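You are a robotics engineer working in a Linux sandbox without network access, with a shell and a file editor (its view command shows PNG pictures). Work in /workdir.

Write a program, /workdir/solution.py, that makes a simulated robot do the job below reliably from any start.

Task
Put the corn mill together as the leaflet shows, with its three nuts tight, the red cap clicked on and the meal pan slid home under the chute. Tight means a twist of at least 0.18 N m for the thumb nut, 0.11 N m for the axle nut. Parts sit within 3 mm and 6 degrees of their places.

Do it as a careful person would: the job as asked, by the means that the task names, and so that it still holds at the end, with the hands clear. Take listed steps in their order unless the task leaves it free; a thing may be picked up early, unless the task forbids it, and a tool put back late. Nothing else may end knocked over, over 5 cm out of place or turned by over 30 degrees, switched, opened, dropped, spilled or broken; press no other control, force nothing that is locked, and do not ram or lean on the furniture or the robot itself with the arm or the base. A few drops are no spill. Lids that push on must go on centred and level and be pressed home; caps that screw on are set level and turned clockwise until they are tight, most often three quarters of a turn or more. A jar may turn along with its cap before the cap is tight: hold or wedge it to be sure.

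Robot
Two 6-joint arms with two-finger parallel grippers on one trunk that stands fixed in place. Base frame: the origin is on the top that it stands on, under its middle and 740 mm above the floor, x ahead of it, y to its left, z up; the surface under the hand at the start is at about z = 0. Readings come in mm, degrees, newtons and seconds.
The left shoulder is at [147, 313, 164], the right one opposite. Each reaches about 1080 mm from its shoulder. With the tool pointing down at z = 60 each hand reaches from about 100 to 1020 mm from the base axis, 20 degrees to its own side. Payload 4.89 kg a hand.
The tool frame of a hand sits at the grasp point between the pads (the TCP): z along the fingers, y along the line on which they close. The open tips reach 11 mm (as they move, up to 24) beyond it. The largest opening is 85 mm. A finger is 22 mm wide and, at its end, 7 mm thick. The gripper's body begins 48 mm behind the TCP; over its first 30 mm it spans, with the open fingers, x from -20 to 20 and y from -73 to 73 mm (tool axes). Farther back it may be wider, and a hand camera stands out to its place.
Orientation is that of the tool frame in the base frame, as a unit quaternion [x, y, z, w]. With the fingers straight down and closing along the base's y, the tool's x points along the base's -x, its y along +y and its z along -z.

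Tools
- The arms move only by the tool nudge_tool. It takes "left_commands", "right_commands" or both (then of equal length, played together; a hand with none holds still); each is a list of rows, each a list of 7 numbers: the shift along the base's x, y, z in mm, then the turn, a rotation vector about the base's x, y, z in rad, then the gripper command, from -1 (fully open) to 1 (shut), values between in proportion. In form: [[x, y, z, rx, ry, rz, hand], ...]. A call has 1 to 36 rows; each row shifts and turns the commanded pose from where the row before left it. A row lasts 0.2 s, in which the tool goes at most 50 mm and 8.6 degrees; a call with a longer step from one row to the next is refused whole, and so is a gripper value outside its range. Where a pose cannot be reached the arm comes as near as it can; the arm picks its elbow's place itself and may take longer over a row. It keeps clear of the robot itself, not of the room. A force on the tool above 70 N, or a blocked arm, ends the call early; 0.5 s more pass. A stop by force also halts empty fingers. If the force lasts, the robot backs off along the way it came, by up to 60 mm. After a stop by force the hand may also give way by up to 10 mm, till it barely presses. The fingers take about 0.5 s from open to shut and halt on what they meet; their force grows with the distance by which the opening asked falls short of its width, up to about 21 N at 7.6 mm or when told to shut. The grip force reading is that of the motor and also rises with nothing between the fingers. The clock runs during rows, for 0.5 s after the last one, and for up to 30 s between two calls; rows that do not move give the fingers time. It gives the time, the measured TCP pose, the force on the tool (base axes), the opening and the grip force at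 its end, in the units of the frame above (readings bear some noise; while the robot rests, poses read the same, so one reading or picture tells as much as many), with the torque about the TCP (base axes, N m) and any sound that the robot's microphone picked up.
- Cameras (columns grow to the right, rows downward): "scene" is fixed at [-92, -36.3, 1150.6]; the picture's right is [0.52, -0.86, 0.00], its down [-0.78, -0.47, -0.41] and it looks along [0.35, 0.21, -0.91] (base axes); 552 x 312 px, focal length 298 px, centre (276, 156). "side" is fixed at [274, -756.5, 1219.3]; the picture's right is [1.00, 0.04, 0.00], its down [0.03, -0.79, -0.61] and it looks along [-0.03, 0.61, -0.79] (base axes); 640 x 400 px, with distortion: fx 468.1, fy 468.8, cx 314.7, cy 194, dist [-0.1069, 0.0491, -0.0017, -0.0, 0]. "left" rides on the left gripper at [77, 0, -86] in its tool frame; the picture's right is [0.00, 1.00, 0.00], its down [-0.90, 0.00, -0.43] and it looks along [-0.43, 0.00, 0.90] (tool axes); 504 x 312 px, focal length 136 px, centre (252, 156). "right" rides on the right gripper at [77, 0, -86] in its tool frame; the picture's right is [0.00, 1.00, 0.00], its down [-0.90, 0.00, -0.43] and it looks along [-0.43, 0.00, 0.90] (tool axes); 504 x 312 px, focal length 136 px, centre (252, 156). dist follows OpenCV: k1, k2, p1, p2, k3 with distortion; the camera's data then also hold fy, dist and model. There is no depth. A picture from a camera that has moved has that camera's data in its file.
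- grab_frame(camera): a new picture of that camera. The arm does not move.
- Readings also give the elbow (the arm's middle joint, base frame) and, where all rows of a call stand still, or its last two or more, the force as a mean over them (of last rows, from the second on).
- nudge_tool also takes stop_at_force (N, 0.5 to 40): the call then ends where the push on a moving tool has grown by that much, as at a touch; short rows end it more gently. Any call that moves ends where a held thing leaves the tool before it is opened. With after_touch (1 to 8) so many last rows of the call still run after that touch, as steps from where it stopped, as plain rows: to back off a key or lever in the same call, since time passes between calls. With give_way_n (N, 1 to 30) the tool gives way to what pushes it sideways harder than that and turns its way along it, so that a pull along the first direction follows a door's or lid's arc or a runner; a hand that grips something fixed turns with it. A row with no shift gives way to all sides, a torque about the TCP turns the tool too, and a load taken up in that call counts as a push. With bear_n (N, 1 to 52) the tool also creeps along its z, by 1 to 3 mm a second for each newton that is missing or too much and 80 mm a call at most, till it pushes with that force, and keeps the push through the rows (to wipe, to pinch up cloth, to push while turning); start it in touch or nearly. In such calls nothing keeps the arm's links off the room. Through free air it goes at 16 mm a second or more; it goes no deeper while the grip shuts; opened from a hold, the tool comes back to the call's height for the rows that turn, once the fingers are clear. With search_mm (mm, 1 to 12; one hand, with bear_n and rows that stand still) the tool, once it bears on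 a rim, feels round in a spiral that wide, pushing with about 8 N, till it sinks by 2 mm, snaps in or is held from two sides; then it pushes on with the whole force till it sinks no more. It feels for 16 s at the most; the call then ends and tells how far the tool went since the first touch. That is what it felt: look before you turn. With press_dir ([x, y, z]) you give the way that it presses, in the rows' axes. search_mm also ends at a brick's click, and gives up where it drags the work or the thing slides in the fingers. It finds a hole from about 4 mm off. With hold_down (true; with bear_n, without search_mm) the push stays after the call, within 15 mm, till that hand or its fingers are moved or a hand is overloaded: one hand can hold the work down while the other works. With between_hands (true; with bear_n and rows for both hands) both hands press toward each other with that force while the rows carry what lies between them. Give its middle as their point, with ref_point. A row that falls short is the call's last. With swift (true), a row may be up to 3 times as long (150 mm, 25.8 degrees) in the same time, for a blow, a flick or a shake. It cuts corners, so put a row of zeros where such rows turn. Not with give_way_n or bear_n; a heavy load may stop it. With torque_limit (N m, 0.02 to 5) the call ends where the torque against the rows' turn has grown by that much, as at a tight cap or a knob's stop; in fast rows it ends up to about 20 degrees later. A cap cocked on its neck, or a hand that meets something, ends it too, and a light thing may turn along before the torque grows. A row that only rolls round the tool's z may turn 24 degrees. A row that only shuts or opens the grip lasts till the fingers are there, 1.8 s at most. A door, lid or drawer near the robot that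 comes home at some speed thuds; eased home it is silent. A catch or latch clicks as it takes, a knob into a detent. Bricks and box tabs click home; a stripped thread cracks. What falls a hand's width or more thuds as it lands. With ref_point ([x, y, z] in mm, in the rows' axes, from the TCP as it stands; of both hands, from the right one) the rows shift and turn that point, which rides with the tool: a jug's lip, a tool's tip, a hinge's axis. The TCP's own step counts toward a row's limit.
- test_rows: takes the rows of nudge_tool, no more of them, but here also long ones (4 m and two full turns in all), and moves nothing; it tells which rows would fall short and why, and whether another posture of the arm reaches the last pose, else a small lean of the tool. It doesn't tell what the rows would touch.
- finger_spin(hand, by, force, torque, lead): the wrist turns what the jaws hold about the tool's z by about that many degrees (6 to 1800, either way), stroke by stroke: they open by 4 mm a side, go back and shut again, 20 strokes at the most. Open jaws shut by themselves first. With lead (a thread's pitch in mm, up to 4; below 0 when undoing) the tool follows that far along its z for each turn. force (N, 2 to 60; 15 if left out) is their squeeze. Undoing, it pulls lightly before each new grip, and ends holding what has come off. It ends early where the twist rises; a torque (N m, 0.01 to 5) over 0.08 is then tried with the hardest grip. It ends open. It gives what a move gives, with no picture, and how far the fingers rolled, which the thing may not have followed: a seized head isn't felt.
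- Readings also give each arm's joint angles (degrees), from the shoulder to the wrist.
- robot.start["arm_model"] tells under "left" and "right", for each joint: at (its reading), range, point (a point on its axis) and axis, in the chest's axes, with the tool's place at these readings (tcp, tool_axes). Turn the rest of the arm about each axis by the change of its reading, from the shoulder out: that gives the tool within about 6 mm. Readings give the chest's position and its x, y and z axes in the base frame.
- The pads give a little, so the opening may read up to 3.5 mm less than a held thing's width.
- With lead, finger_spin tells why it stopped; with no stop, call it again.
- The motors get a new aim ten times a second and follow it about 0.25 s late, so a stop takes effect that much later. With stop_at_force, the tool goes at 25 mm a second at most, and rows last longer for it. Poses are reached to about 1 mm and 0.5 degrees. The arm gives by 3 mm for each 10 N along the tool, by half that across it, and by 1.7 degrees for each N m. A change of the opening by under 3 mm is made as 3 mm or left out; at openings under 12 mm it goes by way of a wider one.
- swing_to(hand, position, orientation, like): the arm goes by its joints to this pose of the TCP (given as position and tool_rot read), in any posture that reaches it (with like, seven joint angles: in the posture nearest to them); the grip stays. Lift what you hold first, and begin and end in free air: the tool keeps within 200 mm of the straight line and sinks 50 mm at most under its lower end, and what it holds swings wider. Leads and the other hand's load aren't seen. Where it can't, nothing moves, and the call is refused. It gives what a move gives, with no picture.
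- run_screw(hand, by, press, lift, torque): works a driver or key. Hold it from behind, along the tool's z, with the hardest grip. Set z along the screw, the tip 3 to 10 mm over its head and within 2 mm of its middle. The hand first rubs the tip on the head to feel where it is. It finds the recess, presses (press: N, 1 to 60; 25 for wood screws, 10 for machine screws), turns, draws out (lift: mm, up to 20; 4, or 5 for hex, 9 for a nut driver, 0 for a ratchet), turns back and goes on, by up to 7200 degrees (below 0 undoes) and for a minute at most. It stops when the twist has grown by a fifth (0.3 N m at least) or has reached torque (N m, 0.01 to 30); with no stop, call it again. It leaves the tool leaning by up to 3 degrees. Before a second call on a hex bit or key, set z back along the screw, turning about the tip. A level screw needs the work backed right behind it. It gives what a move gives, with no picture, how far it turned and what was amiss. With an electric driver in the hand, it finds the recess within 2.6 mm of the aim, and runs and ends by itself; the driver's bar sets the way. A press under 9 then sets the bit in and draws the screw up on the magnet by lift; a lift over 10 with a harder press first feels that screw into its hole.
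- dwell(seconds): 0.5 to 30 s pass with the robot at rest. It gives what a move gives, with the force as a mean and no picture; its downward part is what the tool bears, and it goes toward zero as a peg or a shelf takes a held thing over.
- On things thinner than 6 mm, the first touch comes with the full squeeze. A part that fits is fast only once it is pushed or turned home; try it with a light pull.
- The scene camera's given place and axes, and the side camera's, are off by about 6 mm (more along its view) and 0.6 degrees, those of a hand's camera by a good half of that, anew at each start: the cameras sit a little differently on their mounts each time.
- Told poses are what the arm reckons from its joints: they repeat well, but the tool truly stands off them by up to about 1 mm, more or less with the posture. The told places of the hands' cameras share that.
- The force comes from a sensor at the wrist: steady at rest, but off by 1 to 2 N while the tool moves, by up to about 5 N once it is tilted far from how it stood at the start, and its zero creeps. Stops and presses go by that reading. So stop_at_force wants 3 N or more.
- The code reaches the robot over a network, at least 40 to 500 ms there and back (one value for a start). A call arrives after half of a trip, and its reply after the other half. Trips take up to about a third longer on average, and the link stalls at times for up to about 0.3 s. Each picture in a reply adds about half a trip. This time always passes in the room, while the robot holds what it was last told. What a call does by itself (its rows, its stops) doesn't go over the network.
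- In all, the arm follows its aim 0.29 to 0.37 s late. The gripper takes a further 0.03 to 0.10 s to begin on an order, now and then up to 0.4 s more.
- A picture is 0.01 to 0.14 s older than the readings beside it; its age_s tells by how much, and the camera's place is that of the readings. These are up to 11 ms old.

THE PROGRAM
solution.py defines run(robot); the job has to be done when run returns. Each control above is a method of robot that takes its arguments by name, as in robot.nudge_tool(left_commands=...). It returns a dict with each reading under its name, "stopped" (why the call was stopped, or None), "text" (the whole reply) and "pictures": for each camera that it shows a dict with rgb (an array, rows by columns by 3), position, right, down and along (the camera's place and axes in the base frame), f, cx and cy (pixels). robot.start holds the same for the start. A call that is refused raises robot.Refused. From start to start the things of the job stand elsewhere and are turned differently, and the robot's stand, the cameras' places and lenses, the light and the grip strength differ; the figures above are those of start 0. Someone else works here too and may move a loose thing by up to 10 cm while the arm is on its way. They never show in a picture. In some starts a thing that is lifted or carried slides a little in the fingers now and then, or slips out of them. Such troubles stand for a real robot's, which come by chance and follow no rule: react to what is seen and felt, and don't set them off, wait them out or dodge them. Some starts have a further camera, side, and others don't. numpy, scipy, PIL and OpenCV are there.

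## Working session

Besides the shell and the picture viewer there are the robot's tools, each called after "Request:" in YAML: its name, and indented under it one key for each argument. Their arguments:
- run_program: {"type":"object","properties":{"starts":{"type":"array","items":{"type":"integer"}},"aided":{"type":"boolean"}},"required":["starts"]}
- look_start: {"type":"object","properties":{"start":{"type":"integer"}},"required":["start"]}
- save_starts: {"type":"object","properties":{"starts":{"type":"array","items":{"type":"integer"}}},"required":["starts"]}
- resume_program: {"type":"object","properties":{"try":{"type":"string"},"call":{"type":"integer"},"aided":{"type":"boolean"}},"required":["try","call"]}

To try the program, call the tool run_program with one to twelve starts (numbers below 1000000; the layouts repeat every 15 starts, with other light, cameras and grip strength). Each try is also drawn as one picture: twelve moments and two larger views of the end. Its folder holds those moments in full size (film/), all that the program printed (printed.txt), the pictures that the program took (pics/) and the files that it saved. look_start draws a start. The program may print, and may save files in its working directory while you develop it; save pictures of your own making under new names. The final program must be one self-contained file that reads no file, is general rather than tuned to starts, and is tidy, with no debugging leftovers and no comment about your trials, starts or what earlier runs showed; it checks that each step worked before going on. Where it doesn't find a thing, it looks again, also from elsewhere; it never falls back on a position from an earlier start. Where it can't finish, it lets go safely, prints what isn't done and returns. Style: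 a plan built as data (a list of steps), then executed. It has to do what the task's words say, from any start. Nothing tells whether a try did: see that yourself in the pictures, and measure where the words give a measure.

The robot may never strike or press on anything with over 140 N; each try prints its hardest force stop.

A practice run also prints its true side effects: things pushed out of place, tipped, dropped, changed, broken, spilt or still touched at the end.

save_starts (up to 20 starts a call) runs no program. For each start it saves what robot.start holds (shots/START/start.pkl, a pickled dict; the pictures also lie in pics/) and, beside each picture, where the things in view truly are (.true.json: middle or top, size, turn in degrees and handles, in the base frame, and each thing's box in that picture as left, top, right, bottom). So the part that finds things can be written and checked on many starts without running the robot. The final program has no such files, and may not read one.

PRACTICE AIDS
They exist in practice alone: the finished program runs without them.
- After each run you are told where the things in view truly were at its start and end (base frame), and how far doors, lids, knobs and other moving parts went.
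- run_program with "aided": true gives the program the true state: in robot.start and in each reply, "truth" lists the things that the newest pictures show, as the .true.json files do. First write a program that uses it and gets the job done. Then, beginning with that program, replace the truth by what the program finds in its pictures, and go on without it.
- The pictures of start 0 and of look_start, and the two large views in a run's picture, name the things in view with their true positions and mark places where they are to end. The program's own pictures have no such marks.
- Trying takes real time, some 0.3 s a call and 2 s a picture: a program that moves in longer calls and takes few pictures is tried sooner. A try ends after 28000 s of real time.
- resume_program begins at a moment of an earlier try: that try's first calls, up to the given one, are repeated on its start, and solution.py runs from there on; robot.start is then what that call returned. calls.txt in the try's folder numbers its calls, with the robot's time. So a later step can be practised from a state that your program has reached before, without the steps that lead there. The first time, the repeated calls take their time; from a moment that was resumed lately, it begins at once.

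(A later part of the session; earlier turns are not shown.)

Request:
run_program:
  starts: [200,201,202,203,204,205,206,207,208,209,210,211]
  aided: false

```text
start 200: the program ran to its end; ended at 953 s after 498 calls; force stops 0; side effects: none; picture: runs/047_start200/film.png
truly, at the start (base frame, mm): thrust ring middle [443.0, 100.0, 4.0], turned 95.0 degrees; square drive sleeve middle [106.0, 49.0, 50.0], turned -101.0 degrees; cone burr middle [378.0, 135.0, 12.0], turned 24.0 degrees; feed worm middle [531.0, 235.0, 19.0], turned -11.0 degrees; burr ring middle [362.0, 240.0, 6.0], turned -1.0 degrees; corn hopper middle [428.0, -421.0, 28.0], turned -110.0 degrees; stud spacer middle [222.0, -159.0, 4.0], turned -109.0 degrees; stud spacer middle [506.0, -97.0, 4.0], turned 112.0 degrees; spacing collar middle [163.0, 328.0, 8.0], turned -37.0 degrees; mill crank middle [298.0, 409.0, 29.0], turned 156.0 degrees; crank grip middle [284.0, -167.0, 20.0], turned -38.0 degrees; meal pan middle [262.0, -402.0, 16.0], turned -34.0 degrees; thumb nut middle [148.0, 116.0, 8.0], turned 117.0 degrees; thumb nut middle [82.0, -157.0, 8.0], turned -60.0 degrees; grip cap middle [330.0, -213.0, 7.0], turned 161.0 degrees; axle nut middle [121.0, -8.0, 10.0], turned -30.0 degrees
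truly, at the end (base frame, mm): thrust ring middle [309.0, -20.0, 67.0], turned 103.0 degrees; square drive sleeve middle [309.0, -20.0, 121.0], turned -91.0 degrees; cone burr middle [309.0, -20.0, 86.0], turned -1.0 degrees; feed worm middle [309.0, -20.0, 117.0], turned -1.0 degrees; burr ring middle [310.0, -19.0, 86.0], turned -90.0 degrees; corn hopper middle [310.0, -19.0, 120.0], turned -90.0 degrees; stud spacer middle [310.0, -107.0, 101.0], turned -155.0 degrees; stud spacer middle [310.0, 69.0, 101.0], turned 52.0 degrees; spacing collar middle [309.0, -20.0, 144.0], turned -91.0 degrees; mill crank middle [326.0, -20.0, 181.0], turned 0.0 degrees; crank grip middle [409.0, -20.0, 182.0], turned -4.0 degrees; meal pan middle [237.0, -19.0, 26.0], turned 90.0 degrees; thumb nut middle [310.0, 68.0, 112.0], turned 11.0 degrees; thumb nut middle [310.0, -108.0, 112.0], turned -43.0 degrees; grip cap middle [409.0, -20.0, 209.0], turned -167.0 degrees; axle nut middle [310.0, -20.0, 183.0], turned -119.0 degrees

start 201: the program ran to its end; ended at 1570 s after 682 calls; force stops 0; side effects: none; picture: runs/047_start201/film.png
truly, at the start (base frame, mm): thrust ring middle [415.0, 114.0, 4.0], turned -153.0 degrees; square drive sleeve middle [437.0, 223.0, 50.0], turned -107.0 degrees; cone burr middle [89.0, 181.0, 12.0], turned 97.0 degrees; feed worm middle [149.0, 290.0, 19.0], turned -174.0 degrees; burr ring middle [325.0, 327.0, 6.0], turned -86.0 degrees; corn hopper middle [387.0, -380.0, 28.0], turned 92.0 degrees; stud spacer middle [29.0, -176.0, 4.0], turned -3.0 degrees; stud spacer middle [466.0, -39.0, 4.0], turned 138.0 degrees; spacing collar middle [469.0, 136.0, 8.0], turned -106.0 degrees; mill crank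 middle [535.0, 330.0, 29.0], turned 60.0 degrees; crank grip middle [280.0, -261.0, 20.0], turned 42.0 degrees; meal pan middle [177.0, -498.0, 16.0], turned 49.0 degrees; thumb nut middle [60.0, -299.0, 8.0], turned -138.0 degrees; thumb nut middle [372.0, -199.0, 8.0], turned -67.0 degrees; grip cap middle [470.0, -157.0, 7.0], turned 164.0 degrees; axle nut middle [260.0, -139.0, 10.0], turned 82.0 degrees
truly, at the end (base frame, mm): square drive sleeve middle [309.0, -20.0, 121.0], turned -180.0 degrees; cone burr middle [309.0, -20.0, 86.0], turned 88.0 degrees; feed worm middle [310.0, -20.0, 117.0], turned 180.0 degrees; burr ring middle [311.0, -20.0, 86.0], turned 90.0 degrees; corn hopper middle [311.0, -21.0, 120.0], turned -90.0 degrees; stud spacer middle [310.0, -108.0, 101.0], turned 19.0 degrees; stud spacer middle [310.0, 67.0, 101.0], turned 154.0 degrees; spacing collar middle [309.0, -20.0, 144.0], turned -90.0 degrees; mill crank middle [326.0, -20.0, 181.0], turned 0.0 degrees; crank grip middle [409.0, -20.0, 182.0], turned 45.0 degrees; meal pan middle [237.0, -20.0, 26.0], turned -90.0 degrees; thumb nut middle [310.0, 68.0, 112.0], turned 166.0 degrees; thumb nut middle [310.0, -108.0, 112.0], turned 94.0 degrees; grip cap middle [409.0, -20.0, 209.0], turned 164.0 degrees; axle nut middle [310.0, -20.0, 183.0], turned 99.0 degrees; cactus middle [660.0, 800.0, 81.0], turned -50.0 degrees
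stud spacer: the left arm did not arrive: stopped in row 12 (left hand): the held thing left the tool; the commanded pose is now the measured one
thumb nut: the thumb nut did not come up with the hand
thumb nut: the fallen thumb nut did not come up with the hand

start 202: the program ran to its end; ended at 1139 s after 529 calls; force stops 0; side effects: none; picture: runs/047_start202/film.png
truly, at the start (base frame, mm): thrust ring middle [313.0, 11.0, 4.0], turned 72.0 degrees; square drive sleeve middle [202.0, -264.0, 50.0], turned -13.0 degrees; cone burr middle [101.0, 235.0, 12.0], turned 109.0 degrees; feed worm middle [225.0, 203.0, 19.0], turned 47.0 degrees; burr ring middle [334.0, 192.0, 6.0], turned -89.0 degrees; corn hopper middle [407.0, -373.0, 28.0], turned 157.0 degrees; stud spacer middle [308.0, -243.0, 4.0], turned 39.0 degrees; stud spacer middle [487.0, -108.0, 4.0], turned 122.0 degrees; spacing collar middle [202.0, 78.0, 8.0], turned -164.0 degrees; mill crank middle [482.0, 228.0, 29.0], turned -106.0 degrees; crank grip middle [442.0, -24.0, 20.0], turned 178.0 degrees; meal pan middle [322.0, -514.0, 16.0], turned -8.0 degrees; thumb nut middle [176.0, -328.0, 8.0], turned -41.0 degrees; thumb nut middle [169.0, -400.0, 8.0], turned -102.0 degrees; grip cap middle [400.0, -124.0, 7.0], turned -21.0 degrees; axle nut middle [133.0, -9.0, 10.0], turned -101.0 degrees
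truly, at the end (base frame, mm): square drive sleeve middle [309.0, -120.0, 121.0], turned -1.0 degrees; cone burr middle [309.0, -120.0, 86.0], turned 88.0 degrees; feed worm middle [310.0, -120.0, 117.0], turned -1.0 degrees; burr ring middle [310.0, -120.0, 86.0], turned -90.0 degrees; corn hopper middle [310.0, -121.0, 120.0], turned -90.0 degrees; stud spacer middle [310.0, -208.0, 101.0], turned 39.0 degrees; stud spacer middle [310.0, -33.0, 101.0], turned 136.0 degrees; spacing collar middle [309.0, -120.0, 144.0], turned 179.0 degrees; mill crank middle [326.0, -120.0, 181.0], turned 1.0 degrees; crank grip middle [409.0, -119.0, 182.0], turned 164.0 degrees; meal pan middle [237.0, -120.0, 26.0], turned 90.0 degrees; thumb nut middle [310.0, -32.0, 112.0], turned -88.0 degrees; thumb nut middle [310.0, -208.0, 112.0], turned -36.0 degrees; grip cap middle [409.0, -119.0, 209.0], turned -49.0 degrees; axle nut middle [310.0, -120.0, 183.0], turned -145.0 degrees; cactus middle [660.0, 700.0, 81.0], turned -50.0 degrees

start 203: the program ran to its end; ended at 1138 s after 532 calls; force stops 0; side effects: none; picture: runs/047_start203/film.png
truly, at the start (base frame, mm): thrust ring middle [328.0, 237.0, 4.0], turned -96.0 degrees; square drive sleeve middle [269.0, -57.0, 50.0], turned -103.0 degrees; cone burr middle [438.0, 208.0, 12.0], turned -118.0 degrees; feed worm middle [332.0, 597.0, 19.0], turned 103.0 degrees; burr ring middle [266.0, 407.0, 6.0], turned -27.0 degrees; corn hopper middle [368.0, -359.0, 28.0], turned -179.0 degrees; stud spacer middle [422.0, -108.0, 4.0], turned 127.0 degrees; stud spacer middle [140.0, 1.0, 4.0], turned -125.0 degrees; spacing collar middle [212.0, 230.0, 8.0], turned -172.0 degrees;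 mill crank middle [556.0, 405.0, 29.0], turned -134.0 degrees; crank grip middle [344.0, -48.0, 20.0], turned 74.0 degrees; meal pan middle [150.0, -264.0, 16.0], turned 49.0 degrees; thumb nut middle [146.0, 80.0, 8.0], turned -118.0 degrees; thumb nut middle [350.0, -152.0, 8.0], turned 137.0 degrees; grip cap middle [25.0, -107.0, 7.0], turned 135.0 degrees; axle nut middle [467.0, -18.0, 10.0], turned -79.0 degrees
truly, at the end (base frame, mm): square drive sleeve middle [309.0, 80.0, 121.0], turned -91.0 degrees; cone burr middle [309.0, 80.0, 86.0], turned 179.0 degrees; feed worm middle [309.0, 80.0, 117.0], turned 1.0 degrees; burr ring middle [310.0, 79.0, 86.0], turned -90.0 degrees; corn hopper middle [310.0, 81.0, 120.0], turned -90.0 degrees; stud spacer middle [310.0, -7.0, 101.0], turned 142.0 degrees; stud spacer middle [310.0, 168.0, 101.0], turned -125.0 degrees; spacing collar middle [309.0, 80.0, 144.0], turned 178.0 degrees; mill crank middle [326.0, 80.0, 181.0], turned 0.0 degrees; crank grip middle [409.0, 80.0, 182.0], turned 76.0 degrees; meal pan middle [237.0, 80.0, 26.0], turned -90.0 degrees; thumb nut middle [310.0, 168.0, 112.0], turned 150.0 degrees; thumb nut middle [310.0, -8.0, 112.0], turned 123.0 degrees; grip cap middle [409.0, 80.0, 209.0], turned 107.0 degrees; axle nut middle [310.0, 80.0, 183.0], turned -134.0 degrees; succulent middle [670.0, -680.0, 53.0], turned -90.0 degrees
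meal pan: the meal pan was not gripped

start 204: the program ran to its end; ended at 941 s after 533 calls; force stops 0; side effects: none; picture: runs/047_start204/film.png
truly, at the start (base frame, mm): thrust ring middle [421.0, -90.0, 4.0], turned 55.0 degrees; square drive sleeve middle [477.0, -177.0, 50.0], turned -157.0 degrees; cone burr middle [155.0, 338.0, 12.0], turned -103.0 degrees; feed worm middle [185.0, 55.0, 19.0], turned -164.0 degrees; burr ring middle [331.0, 202.0, 6.0], turned -84.0 degrees; corn hopper middle [390.0, -370.0, 28.0], turned -93.0 degrees; stud spacer middle [139.0, -100.0, 4.0], turned -15.0 degrees; stud spacer middle [228.0, -560.0, 4.0], turned -15.0 degrees; spacing collar middle [444.0, 79.0, 8.0], turned 56.0 degrees; mill crank middle [497.0, 269.0, 29.0], turned -68.0 degrees; crank grip middle [229.0, -375.0, 20.0], turned -12.0 degrees; meal pan middle [491.0, -289.0, 16.0], turned -4.0 degrees; thumb nut middle [415.0, -22.0, 8.0], turned -135.0 degrees; thumb nut middle [192.0, -215.0, 8.0], turned 139.0 degrees; grip cap middle [163.0, -396.0, 7.0], turned 115.0 degrees; axle nut middle [288.0, -324.0, 10.0], turned 43.0 degrees
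truly, at the end (base frame, mm): thrust ring middle [309.0, -70.0, 67.0], turned 62.0 degrees; square drive sleeve middle [309.0, -70.0, 121.0], turned -91.0 degrees; cone burr middle [310.0, -70.0, 86.0], turned -91.0 degrees; feed worm middle [310.0, -70.0, 117.0], turned 179.0 degrees; burr ring middle [310.0, -71.0, 86.0], turned -90.0 degrees; corn hopper middle [310.0, -71.0, 119.0], turned 91.0 degrees; stud spacer middle [310.0, 18.0, 101.0], turned -30.0 degrees; stud spacer middle [311.0, -157.0, 101.0], turned -17.0 degrees; spacing collar middle [310.0, -70.0, 144.0], turned 89.0 degrees; mill crank middle [326.0, -70.0, 181.0], turned 0.0 degrees; crank grip middle [409.0, -70.0, 182.0], turned -1.0 degrees; meal pan middle [238.0, -70.0, 26.0], turned -90.0 degrees; thumb nut middle [310.0, 18.0, 112.0], turned 147.0 degrees; thumb nut middle [310.0, -158.0, 112.0], turned 164.0 degrees; grip cap middle [409.0, -70.0, 209.0], turned 159.0 degrees; axle nut middle [310.0, -70.0, 183.0], turned 60.0 degrees

start 205: the program ran to its end; ended at 960 s after 501 calls; force stops 0; side effects: none; picture: runs/047_start205/film.png
truly, at the start (base frame, mm): thrust ring middle [359.0, 154.0, 4.0], turned -168.0 degrees; square drive sleeve middle [336.0, 375.0, 50.0], turned 148.0 degrees; cone burr middle [259.0, 158.0, 12.0], turned -77.0 degrees; feed worm middle [516.0, 357.0, 19.0], turned 141.0 degrees; burr ring middle [59.0, 220.0, 6.0], turned -66.0 degrees; corn hopper middle [406.0, -329.0, 28.0], turned -15.0 degrees; stud spacer middle [430.0, 29.0, 4.0], turned 72.0 degrees; stud spacer middle [315.0, -154.0, 4.0], turned -94.0 degrees; spacing collar middle [128.0, -21.0, 8.0], turned 52.0 degrees; mill crank middle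 [472.0, 171.0, 29.0], turned 82.0 degrees; crank grip middle [383.0, -210.0, 20.0], turned 174.0 degrees; meal pan middle [205.0, -237.0, 16.0], turned -91.0 degrees; thumb nut middle [409.0, -91.0, 8.0], turned -136.0 degrees; thumb nut middle [324.0, -447.0, 8.0], turned -152.0 degrees; grip cap middle [209.0, -356.0, 7.0], turned -12.0 degrees; axle nut middle [256.0, -142.0, 10.0], turned -55.0 degrees
truly, at the end (base frame, mm): thrust ring middle [310.0, -20.0, 67.0], turned 117.0 degrees; square drive sleeve middle [309.0, -20.0, 121.0], turned 89.0 degrees; cone burr middle [309.0, -20.0, 86.0], turned -91.0 degrees; feed worm middle [309.0, -20.0, 117.0], turned 89.0 degrees; burr ring middle [310.0, -21.0, 86.0], turned -90.0 degrees; corn hopper middle [310.0, -19.0, 120.0], turned 90.0 degrees; stud spacer middle [309.0, 68.0, 101.0], turned 71.0 degrees; stud spacer middle [310.0, -108.0, 101.0], turned -64.0 degrees; spacing collar middle [310.0, -21.0, 144.0], turned -1.0 degrees; mill crank middle [326.0, -20.0, 181.0], turned 0.0 degrees; crank grip middle [409.0, -21.0, 182.0], turned 128.0 degrees; meal pan middle [237.0, -20.0, 26.0], turned 91.0 degrees; thumb nut middle [310.0, 68.0, 112.0], turned 164.0 degrees; thumb nut middle [310.0, -108.0, 112.0], turned -103.0 degrees; grip cap middle [409.0, -21.0, 209.0], turned 5.0 degrees; axle nut middle [310.0, -20.0, 183.0], turned -41.0 degrees

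start 206: the program ran to its end; ended at 231 s after 93 calls; force stops 0; side effects: none; picture: runs/047_start206/film.png
truly, at the start (base frame, mm): thrust ring middle [120.0, 42.0, 4.0], turned 175.0 degrees; square drive sleeve middle [444.0, 106.0, 50.0], turned -129.0 degrees; cone burr middle [276.0, 108.0, 12.0], turned -166.0 degrees; feed worm middle [308.0, 485.0, 19.0], turned 14.0 degrees; burr ring middle [322.0, 271.0, 6.0], turned -83.0 degrees; corn hopper middle [448.0, -380.0, 28.0], turned 127.0 degrees; stud spacer middle [156.0, -124.0, 4.0], turned -80.0 degrees; stud spacer middle [184.0, 42.0, 4.0], turned -86.0 degrees; spacing collar middle [204.0, 201.0, 8.0], turned -5.0 degrees; mill crank middle [507.0, 351.0, 29.0], turned 84.0 degrees; crank grip middle [78.0, -82.0, 20.0], turned 56.0 degrees; meal pan middle [38.0, -181.0, 16.0], turned -129.0 degrees; thumb nut middle [451.0, 17.0, 8.0], turned -109.0 degrees; thumb nut middle [288.0, -469.0, 8.0], turned 58.0 degrees; grip cap middle [253.0, -168.0, 7.0], turned 52.0 degrees; axle nut middle [389.0, -223.0, 10.0], turned -145.0 degrees
truly, at the end (base frame, mm): thrust ring middle [58.0, 27.0, 4.0], turned 173.0 degrees; square drive sleeve middle [444.0, 106.0, 50.0], turned -129.0 degrees; cone burr middle [276.0, 108.0, 12.0], turned -166.0 degrees; feed worm middle [308.0, 485.0, 19.0], turned 14.0 degrees; burr ring middle [322.0, 271.0, 6.0], turned -83.0 degrees; corn hopper middle [448.0, -380.0, 28.0], turned 127.0 degrees; stud spacer middle [156.0, -124.0, 4.0], turned -80.0 degrees; stud spacer middle [184.0, 42.0, 4.0], turned -86.0 degrees; spacing collar middle [204.0, 201.0, 8.0], turned -5.0 degrees; mill crank middle [507.0, 351.0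, 29.0], turned 84.0 degrees; crank grip middle [78.0, -82.0, 20.0], turned 56.0 degrees; meal pan middle [238.0, -20.0, 26.0], turned -90.0 degrees; thumb nut middle [451.0, 17.0, 8.0], turned -109.0 degrees; thumb nut middle [288.0, -469.0, 8.0], turned 58.0 degrees; grip cap middle [253.0, -168.0, 7.0], turned 52.0 degrees; axle nut middle [389.0, -223.0, 10.0], turned -145.0 degrees
thrust ring: the left arm did not arrive: stopped in row 7 (left hand): the held thing left the tool; the commanded pose is now the measured one
Not done: thrust ring, square drive sleeve, cone burr, feed worm, burr ring, corn hopper, stud spacer, stud spacer, thumb nut, thumb nut, spacing collar, mill crank, axle nut, crank grip, grip cap (the thrust ring cannot be reached)

start 207: the program ran to its end; ended at 1364 s after 589 calls; force stops 0; side effects: none; picture: runs/047_start207/film.png
truly, at the start (base frame, mm): thrust ring middle [349.0, 78.0, 4.0], turned -129.0 degrees; square drive sleeve middle [123.0, -162.0, 50.0], turned -2.0 degrees; cone burr middle [274.0, 73.0, 12.0], turned 80.0 degrees; feed worm middle [417.0, 201.0, 19.0], turned 54.0 degrees; burr ring middle [81.0, 221.0, 6.0], turned -78.0 degrees; corn hopper middle [390.0, -454.0, 28.0], turned -141.0 degrees; stud spacer middle [468.0, -134.0, 4.0], turned 135.0 degrees; stud spacer middle [382.0, -297.0, 4.0], turned -62.0 degrees; spacing collar middle [420.0, -19.0, 8.0], turned -120.0 degrees; mill crank middle [378.0, 307.0, 29.0], turned 3.0 degrees; crank grip middle [143.0, -586.0, 20.0], turned 18.0 degrees; meal pan middle [186.0, -441.0, 16.0], turned 72.0 degrees; thumb nut middle [448.0, -210.0, 8.0], turned -5.0 degrees; thumb nut middle [172.0, 0.0, 8.0], turned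 -9.0 degrees; grip cap middle [227.0, -346.0, 7.0], turned 115.0 degrees; axle nut middle [418.0, 71.0, 10.0], turned -153.0 degrees
truly, at the end (base frame, mm): thrust ring middle [309.0, -120.0, 67.0], turned -144.0 degrees; cone burr middle [310.0, -120.0, 86.0], turned 91.0 degrees; feed worm middle [310.0, -120.0, 117.0], turned 91.0 degrees; burr ring middle [310.0, -119.0, 86.0], turned 91.0 degrees; corn hopper middle [310.0, -119.0, 119.0], turned -89.0 degrees; stud spacer middle [311.0, -32.0, 101.0], turned 153.0 degrees; stud spacer middle [310.0, -207.0, 101.0], turned -31.0 degrees; spacing collar middle [310.0, -120.0, 144.0], turned -89.0 degrees; mill crank middle [326.0, -120.0, 181.0], turned 0.0 degrees; crank grip middle [409.0, -120.0, 182.0], turned 103.0 degrees; meal pan middle [237.0, -120.0, 26.0], turned -90.0 degrees; thumb nut middle [310.0, -32.0, 112.0], turned -53.0 degrees; thumb nut middle [310.0, -208.0, 112.0], turned -103.0 degrees; grip cap middle [409.0, -120.0, 209.0], turned 144.0 degrees; axle nut middle [310.0, -120.0, 183.0], turned -169.0 degrees; cactus middle [660.0, 700.0, 81.0], turned -50.0 degrees

start 208: the program ran to its end; ended at 1041 s after 512 calls; force stops 0; side effects: none; picture: runs/047_start208/film.png
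truly, at the start (base frame, mm): thrust ring middle [159.0, 6.0, 4.0], turned -155.0 degrees; square drive sleeve middle [150.0, 112.0, 50.0], turned 104.0 degrees; cone burr middle [554.0, 317.0, 12.0], turned -49.0 degrees; feed worm middle [121.0, 264.0, 19.0], turned 7.0 degrees; burr ring middle [342.0, 270.0, 6.0], turned -94.0 degrees; corn hopper middle [439.0, -397.0, 28.0], turned -105.0 degrees; stud spacer middle [210.0, -199.0, 4.0], turned 22.0 degrees; stud spacer middle [289.0, 114.0, 4.0], turned -18.0 degrees; spacing collar middle [367.0, 473.0, 8.0], turned -131.0 degrees; mill crank middle [477.0, 308.0, 29.0], turned -88.0 degrees; crank grip middle [183.0, -310.0, 20.0], turned -131.0 degrees; meal pan middle [56.0, -205.0, 16.0], turned -83.0 degrees; thumb nut middle [452.0, 24.0, 8.0], turned -1.0 degrees; thumb nut middle [405.0, -58.0, 8.0], turned 157.0 degrees; grip cap middle [404.0, -161.0, 7.0], turned -76.0 degrees; axle nut middle [368.0, 107.0, 10.0], turned 14.0 degrees
truly, at the end (base frame, mm): thrust ring middle [309.0, -20.0, 67.0], turned -125.0 degrees; square drive sleeve middle [309.0, -20.0, 121.0], turned 89.0 degrees; cone burr middle [310.0, -20.0, 86.0], turned -92.0 degrees; feed worm middle [310.0, -20.0, 117.0], turned -1.0 degrees; burr ring middle [311.0, -20.0, 86.0], turned -90.0 degrees; corn hopper middle [311.0, -20.0, 120.0], turned -90.0 degrees; stud spacer middle [311.0, 68.0, 101.0], turned 36.0 degrees; stud spacer middle [310.0, -108.0, 101.0], turned -63.0 degrees; spacing collar middle [309.0, -20.0, 144.0], turned 179.0 degrees; mill crank middle [326.0, -20.0, 181.0], turned -1.0 degrees; crank grip middle [409.0, -21.0, 182.0], turned -118.0 degrees; meal pan middle [237.0, -21.0, 26.0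], turned -90.0 degrees; thumb nut middle [310.0, 68.0, 112.0], turned -64.0 degrees; thumb nut middle [310.0, -108.0, 112.0], turned -179.0 degrees; grip cap middle [409.0, -21.0, 209.0], turned -61.0 degrees; axle nut middle [310.0, -20.0, 183.0], turned -55.0 degrees
corn hopper: the corn hopper was not gripped

start 209: the program ran to its end; ended at 1088 s after 589 calls; force stops 0; side effects: none; picture: runs/047_start209/film.png
truly, at the start (base frame, mm): thrust ring middle [144.0, -22.0, 4.0], turned 157.0 degrees; square drive sleeve middle [445.0, 110.0, 50.0], turned 84.0 degrees; cone burr middle [444.0, 17.0, 12.0], turned 25.0 degrees; feed worm middle [449.0, 203.0, 19.0], turned -36.0 degrees; burr ring middle [253.0, 133.0, 6.0], turned 3.0 degrees; corn hopper middle [482.0, -406.0, 28.0], turned 17.0 degrees; stud spacer middle [134.0, -104.0, 4.0], turned 95.0 degrees; stud spacer middle [242.0, -206.0, 4.0], turned 164.0 degrees; spacing collar middle [106.0, 172.0, 8.0], turned 72.0 degrees; mill crank middle [491.0, 301.0, 29.0], turned 172.0 degrees; crank grip middle [277.0, -338.0, 20.0], turned -119.0 degrees; meal pan middle [302.0, -534.0, 16.0], turned -153.0 degrees; thumb nut middle [392.0, -230.0, 8.0], turned 7.0 degrees; thumb nut middle [428.0, -134.0, 8.0], turned 136.0 degrees; grip cap middle [192.0, -336.0, 7.0], turned -129.0 degrees; axle nut middle [155.0, -149.0, 10.0], turned -176.0 degrees
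truly, at the end (base frame, mm): thrust ring middle [310.0, -70.0, 67.0], turned 128.0 degrees; square drive sleeve middle [310.0, -70.0, 121.0], turned 89.0 degrees; cone burr middle [309.0, -70.0, 86.0], turned 0.0 degrees; feed worm middle [310.0, -70.0, 117.0], turned -1.0 degrees; burr ring middle [310.0, -70.0, 86.0], turned -90.0 degrees; corn hopper middle [310.0, -70.0, 120.0], turned 90.0 degrees; stud spacer middle [310.0, 18.0, 101.0], turned 82.0 degrees; stud spacer middle [310.0, -158.0, 101.0], turned 90.0 degrees; spacing collar middle [310.0, -70.0, 144.0], turned -1.0 degrees; mill crank middle [326.0, -71.0, 181.0], turned 0.0 degrees; crank grip middle [409.0, -71.0, 182.0], turned -90.0 degrees; meal pan middle [237.0, -71.0, 26.0], turned -90.0 degrees; thumb nut middle [310.0, 18.0, 112.0], turned -39.0 degrees; thumb nut middle [310.0, -158.0, 112.0], turned -175.0 degrees; grip cap middle [410.0, -71.0, 209.0], turned -98.0 degrees; axle nut middle [310.0, -70.0, 183.0], turned 139.0 degrees
square drive sleeve: the square drive sleeve has slid down the fingers
cone burr: the cone burr did not come up with the hand
thumb nut: the thumb nut did not come up with the hand

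start 210: the program ran to its end; ended at 1267 s after 677 calls; force stops 0; side effects: none; picture: runs/047_start210/film.png
truly, at the start (base frame, mm): thrust ring middle [404.0, 208.0, 4.0], turned 159.0 degrees; square drive sleeve middle [405.0, 29.0, 50.0], turned -20.0 degrees; cone burr middle [42.0, 580.0, 12.0], turned -32.0 degrees; feed worm middle [92.0, 226.0, 19.0], turned -26.0 degrees; burr ring middle [253.0, 459.0, 6.0], turned -106.0 degrees; corn hopper middle [494.0, -139.0, 28.0], turned -166.0 degrees; stud spacer middle [99.0, 91.0, 4.0], turned -108.0 degrees; stud spacer middle [183.0, 0.0, 4.0], turned 69.0 degrees; spacing collar middle [191.0, 292.0, 8.0], turned -46.0 degrees; mill crank middle [442.0, 479.0, 29.0], turned 18.0 degrees; crank grip middle [78.0, -215.0, 20.0], turned -32.0 degrees; meal pan middle [280.0, -275.0, 16.0], turned 132.0 degrees; thumb nut middle [264.0, 299.0, 8.0], turned -78.0 degrees; thumb nut middle [169.0, -255.0, 8.0], turned -39.0 degrees; grip cap middle [270.0, 2.0, 7.0], turned 57.0 degrees; axle nut middle [367.0, 115.0, 10.0], turned 155.0 degrees
truly, at the end (base frame, mm): thrust ring middle [260.0, 130.0, 67.0], turned 173.0 degrees; square drive sleeve middle [260.0, 130.0, 121.0], turned 0.0 degrees; cone burr middle [260.0, 130.0, 86.0], turned -91.0 degrees; feed worm middle [260.0, 130.0, 117.0], turned 0.0 degrees; burr ring middle [261.0, 129.0, 86.0], turned -90.0 degrees; corn hopper middle [259.0, 130.0, 120.0], turned -90.0 degrees; stud spacer middle [260.0, 218.0, 101.0], turned -124.0 degrees; stud spacer middle [260.0, 42.0, 101.0], turned 69.0 degrees; spacing collar middle [260.0, 130.0, 144.0], turned -90.0 degrees; mill crank middle [276.0, 130.0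, 181.0], turned 0.0 degrees; crank grip middle [359.0, 130.0, 182.0], turned 15.0 degrees; meal pan middle [188.0, 130.0, 26.0], turned 90.0 degrees; thumb nut middle [260.0, 218.0, 112.0], turned -152.0 degrees; thumb nut middle [260.0, 42.0, 112.0], turned -3.0 degrees; grip cap middle [360.0, 130.0, 209.0], turned -69.0 degrees; axle nut middle [260.0, 130.0, 183.0], turned 97.0 degrees
cone burr: the cone burr did not come up with the hand
grip cap: the grip cap did not reach the table

start 211: the program ran to its end; ended at 1044 s after 578 calls; force stops 0; side effects: none; picture: runs/047_start211/film.png
truly, at the start (base frame, mm): thrust ring middle [348.0, -9.0, 4.0], turned 115.0 degrees; square drive sleeve middle [460.0, -26.0, 50.0], turned 17.0 degrees; cone burr middle [593.0, 155.0, 12.0], turned 94.0 degrees; feed worm middle [159.0, 337.0, 19.0], turned -38.0 degrees; burr ring middle [303.0, 145.0, 6.0], turned 103.0 degrees; corn hopper middle [331.0, -397.0, 28.0], turned -95.0 degrees; stud spacer middle [444.0, -382.0, 4.0], turned 139.0 degrees; stud spacer middle [434.0, -286.0, 4.0], turned 150.0 degrees; spacing collar middle [94.0, -14.0, 8.0], turned -170.0 degrees; mill crank middle [522.0, 163.0, 29.0], turned -88.0 degrees; crank grip middle [381.0, -249.0, 20.0], turned 77.0 degrees; meal pan middle [183.0, -311.0, 16.0], turned -82.0 degrees; thumb nut middle [130.0, -224.0, 8.0], turned 133.0 degrees; thumb nut middle [108.0, -109.0, 8.0], turned 125.0 degrees; grip cap middle [251.0, -224.0, 7.0], turned -15.0 degrees; axle nut middle [442.0, -168.0, 10.0], turned 111.0 degrees
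truly, at the end (base frame, mm): thrust ring middle [310.0, -120.0, 67.0], turned 27.0 degrees; square drive sleeve middle [310.0, -120.0, 121.0], turned 0.0 degrees; cone burr middle [310.0, -120.0, 86.0], turned 88.0 degrees; feed worm middle [310.0, -120.0, 117.0], turned -90.0 degrees; burr ring middle [310.0, -121.0, 86.0], turned 90.0 degrees; corn hopper middle [309.0, -121.0, 120.0], turned 90.0 degrees; stud spacer middle [310.0, -209.0, 101.0], turned -176.0 degrees; stud spacer middle [311.0, -32.0, 101.0], turned 126.0 degrees; spacing collar middle [310.0, -120.0, 144.0], turned 180.0 degrees; mill crank middle [327.0, -120.0, 181.0], turned 0.0 degrees; crank grip middle [409.0, -120.0, 182.0], turned 75.0 degrees; meal pan middle [237.0, -121.0, 26.0], turned 90.0 degrees; thumb nut middle [310.0, -208.0, 112.0], turned 154.0 degrees; thumb nut middle [310.0, -32.0, 112.0], turned -45.0 degrees; grip cap middle [410.0, -119.0, 209.0], turned 3.0 degrees; axle nut middle [310.0, -120.0, 183.0], turned 80.0 degrees
```

```bash
cd /workdir; ls runs/047_start206/pics | grep png | tr '\n' ' '; echo; tail -32 runs/047_start206/calls.txt | tr '\n' ';'; python w10.py 047_start206 76 200 3; cat src/32_grasp.py; cat w53.py
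```

```text
000_left.png 000_right.png 000_scene.png 000_side.png 004_left.png 007_left.png 009_left.png 012_left.png 014_left.png 017_left.png 020_left.png 023_left.png 025_left.png 028_left.png 030_left.png 033_left.png 037_right.png 040_right.png 043_right.png 045_right.png 048_right.png 050_right.png 053_right.png 055_right.png 058_right.png 060_right.png 063_right.png 070_left.png 073_left.png 077_left.png 079_left.png 093_left.png 096_left.png 100_left.png 107_left.png 109_left.png 113_left.png 115_left.png 
62 159.7 s nudge_tool;63 161.3 s nudge_tool;64 162.5 s nudge_tool;65 165.2 s nudge_tool;66 166.3 s nudge_tool;67 170.5 s nudge_tool;68 171.9 s nudge_tool;69 174.7 s nudge_tool;70 177.1 s nudge_tool;71 177.4 s test_rows;72 179.4 s nudge_tool;73 179.7 s grab_frame;74 181.6 s nudge_tool;75 183.2 s nudge_tool;76 183.4 s grab_frame;77 185.0 s nudge_tool;78 187.2 s nudge_tool;79 187.5 s grab_frame;80 190.0 s nudge_tool;81 191.4 s nudge_tool;82 193.0 s nudge_tool;83 194.6 s nudge_tool;84 196.8 s nudge_tool;85 197.0 s grab_frame;86 200.9 s nudge_tool;87 201.2 s grab_frame;88 209.7 s nudge_tool;89 211.1 s nudge_tool;90 211.5 s grab_frame;91 215.4 s nudge_tool;92 215.6 s grab_frame;93 230.5 s nudge_tool;9


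# ---------------------------------------------------------------- choosing a grasp

FINGER_ROOM, BACKING = 7.0, 110.0
TILTS = (0, -10, 10, -17, 17, -24, 24, -32, 32, -40, 40)
RIGHTING_TILTS = (45, -45, 32, -32, 58, -58)
PARKS = ((45, 400), (10, 400), (90, 280), (160, 280))


def parked(side, heading=45, out=400):
    return posture(side, heading, out, 380)


def grasps(kind, tilt=0.0):
    """Tool poses in a part's frame; a hand that leans by tilt, about its closing line, grips near the middle."""
    hold, side, slope = kind.hold, 1 if tilt >= 0 else -1, np.radians(abs(tilt))
    tool = pose(pitch=180 + tilt)
    lowest = carry(tool, (-side * PAD_HALF_WIDTH, 0, tip_reach(hold.width)))
    overhang = min((PAD_HALF_WIDTH + (4 if tilt and kind.height <= 20 else 0)) * np.cos(slope),
                   min(kind.height / 3, 5) / max(np.tan(slope), 1e-6))
    tool = shifted(tool, (side * overhang, 0, hold.low) - lowest)
    spots = hold.spots
    if tilt:
        nearest = min(abs(x) for x, _ in spots)
        spots = sorted({(x, (yaw + turn) % 360) for x, yaw in spots for turn in (0, 180) if abs(x) == nearest})
    return np.array([pose((x, 0, 0), yaw) @ tool for x, yaw in spots])


def open_width(kind):
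    return kind.hold.width + 2 * FINGER_ROOM


def alike(kind, frame):
    """The poses in which a part looks as it does in this one."""
    return np.array([frame @ pose(yaw=yaw) for yaw in np.arange(0, 360, kind.period or 15)])


def room_along(space, tools, shifts, opening):
    """The least room over the shifts, for an array of tool poses."""
    single, where = np.unique(tools.reshape(-1, 16).round(3) + 0.0, axis=0, return_inverse=True)
    single, room = single.reshape(-1, 4, 4), np.full(len(single), np.inf)
    for by in shifts:
        free = room > 0
        room[free] = np.minimum(room[free], space.room_at(shifted(single[free], by), opening))
    return room[where.ravel()].reshape(tools.shape[:-2])


def rises(top):
    """Shifts straight up, from none to top."""
    return [(0, 0, z) for z in np.linspace(0, top, int(top / 35) + 2)]


def room_over(space, tools, opening):
    """The room for leaving tool poses of one lean straight up (first row) and along the tool's axis (second row)."""
    straight = room_along(space, tools, rises(70), opening)
    if lean_of(tools[0]) > 175:
        return np.array([straight, straight])
    backed = [space.room_at(tools @ pose((0, 0, -back)), opening) for back in np.linspace(0, BACKING, 5)]
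    return np.array([straight, np.min(backed, 0)])


def hover(space, tool, opening):
    """The free pose from which a hand comes to a tool pose.

    It lies straight over it, up to the height that clears every loose part, unless a leaning hand has more room
    along its axis.
    """
    straight, backward = room_over(space, tool[None], opening)[:, 0]
    if min(backward, 10) > max(straight, -2):
        return tool @ pose((0, 0, -BACKING))
    poses = np.array([raised(tool, rise) for rise in np.linspace(0, max(TRAVEL_HEIGHT - tool[2, 3], 70), 8)])
    return poses[np.flatnonzero(space.room_at(poses, opening) > 0).max(initial=3)]


def toward(start, goal, rise):
    """The pose that lies so much higher than start, on the straight way to a higher goal."""
    way = goal[:3, 3] - start[:3, 3]
    return shifted(start, way * rise / way[2]) if way[2] > rise else raised(start, rise)


@dataclass
class Carry:
    """A way to move a part: by which arm, with the other in which posture, by which grasp and to where."""
    thing: Thing
    side: str
    park: np.ndarray
    grasp: np.ndarray
    goal: np.ndarray
    worth: float

    def likeness(self, other):
        """From 0 for another part or arm to 1 for much the same grasp."""
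        if self.thing.kind is not other.thing.kind or self.side != other.side:
            return 0.0
        same_lean = abs(lean_of(self.grasp) - lean_of(other.grasp)) < 1
        return 1.0 if same_lean and np.degrees(length(turn_between(self.grasp, other.grasp))) < 40 else 0.3


def out_of_sight(thing, grasp, others):
    """The share of a part that other things hide from the hand's camera, at a grasp and over it."""
    points, eye = carry(thing.pose, thing.kind.edges[::4, :3]), carry(thing.pose @ grasp, CAMERA_AT)
    return np.mean([hidden(points, eye + rise * UP, others) for rise in (0, 130)])


def carries(thing, things, joints, goals, shifts, tilt=0.0, all_round=False):
    """The ways to take a part to one of the goals, which it nears by the shifts.

    With all_round, the hand needs room at every goal that its wrist can turn to.
    """
    kind, choices, found = thing.kind, grasps(thing.kind, tilt), []
    others = [other for other in things if other is not thing]
    unseen = np.array([out_of_sight(thing, grasp, others) for grasp in choices])
    for side, (heading, out) in itertools.product(SIDES, PARKS):
        park = parked(OTHER[side], heading, out)
        space = Space(side, others, park)
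        room = room_over(space, thing.pose @ choices, open_width(kind)).max(0)
        usable, at_part = choices[room > 0], (np.minimum(room, 10) - 8 * unseen)[room > 0]
        if not len(usable):
            continue
        at_goal = room_along(space, goals[:, None] @ usable, shifts, open_width(kind))
        if all_round:
            at_goal = np.minimum(at_goal, np.where(np.isfinite(at_goal), at_goal, np.inf).min(0))
        start = joints_for(side, thing.pose @ usable)
        end = joints_for(side, goals[:, None] @ usable).reshape(*at_goal.shape, 6)
        cost = (effort(joints[side], start) + effort(start, end) + effort(joints[OTHER[side]], park)
                + 10 * np.maximum(start[:, 1] - 35, 0))
        worth = at_part + np.minimum(at_goal, 10) / 2 - cost / 100
        worth = np.where(at_goal > 0, worth, -np.inf)
        found += [Carry(thing, side, park, grasp, goals[column.argmax()], column.max())
                  for grasp, column in zip(usable, worth.T) if column.max() > -np.inf]
    return found
exec(open('/workdir/w1.py').read()); import time
KINDS={k.name:k for k in PARTS}
def show(T): return [(t.kind.name,t.pose[:3,3].round().tolist(),round(yaw_of(t.pose)),round(float(t.match),2)) for t in T]
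def state(d,n):
    S=pickle.load(open(f'runs/{d}/state{n:02d}.pkl','rb')); cams={h:Camera() for h in SIDES}
    for h in SIDES: cams[h].correction=S['cams'][h]
    fixed=[Thing(MILL,S['mill'],doubt=0),Thing(LEAFLET,S['leaflet'],doubt=3)]+[Thing(KINDS[n],p,doubt=0) for n,p in S['fitted']]
    loose=[Thing(KINDS[n],p,m) for n,p,m in S['loose'] if n in KINDS]
    return S,loadv('runs/'+d,cams),fixed,loose
if __name__=='__main__':
    S,V,fixed,loose=state('044_start186',7); loose=[t for t in loose if gap(t.pose,pose((466,-39,0)))>10]
    W=[v for v in V if 415<v.r['rd']['clock']<462]; print(len(W),[v.eye.round().tolist() for v in W])
    print(show(spot_parts(W,[SPACER],fixed+loose,around([pose((466,-39,0)),pose((378,30,0))],220,S['table']),True)))
    area=around([S['mill']],125)
    for fl in (10,80,92,97):
        t=time.time(); print(fl,show(spot_parts(W,[SPACER],fixed+loose,area,fl==10,fl)),time.time()-t)
    S,V,fixed,loose=state('044_start180',3); loose=[t for t in loose if t.kind is not CONE]
    W=[v for v in V if 276<v.r['rd']['clock'] and v.tag!='survey']; print(len(W),[v.eye.round().tolist() for v in W])
    print(show(spot_parts(W,[CONE],fixed+loose,around([pose((350,340,0)),pose((261,131,0))],220,S['table']),True)))
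    area=around([S['mill']],125)
    for fl in (10,80,92,97):
        t=time.time(); print(fl,show(spot_parts(W,[CONE],fixed+loose,area,fl==10,fl)),time.time()-t)
```

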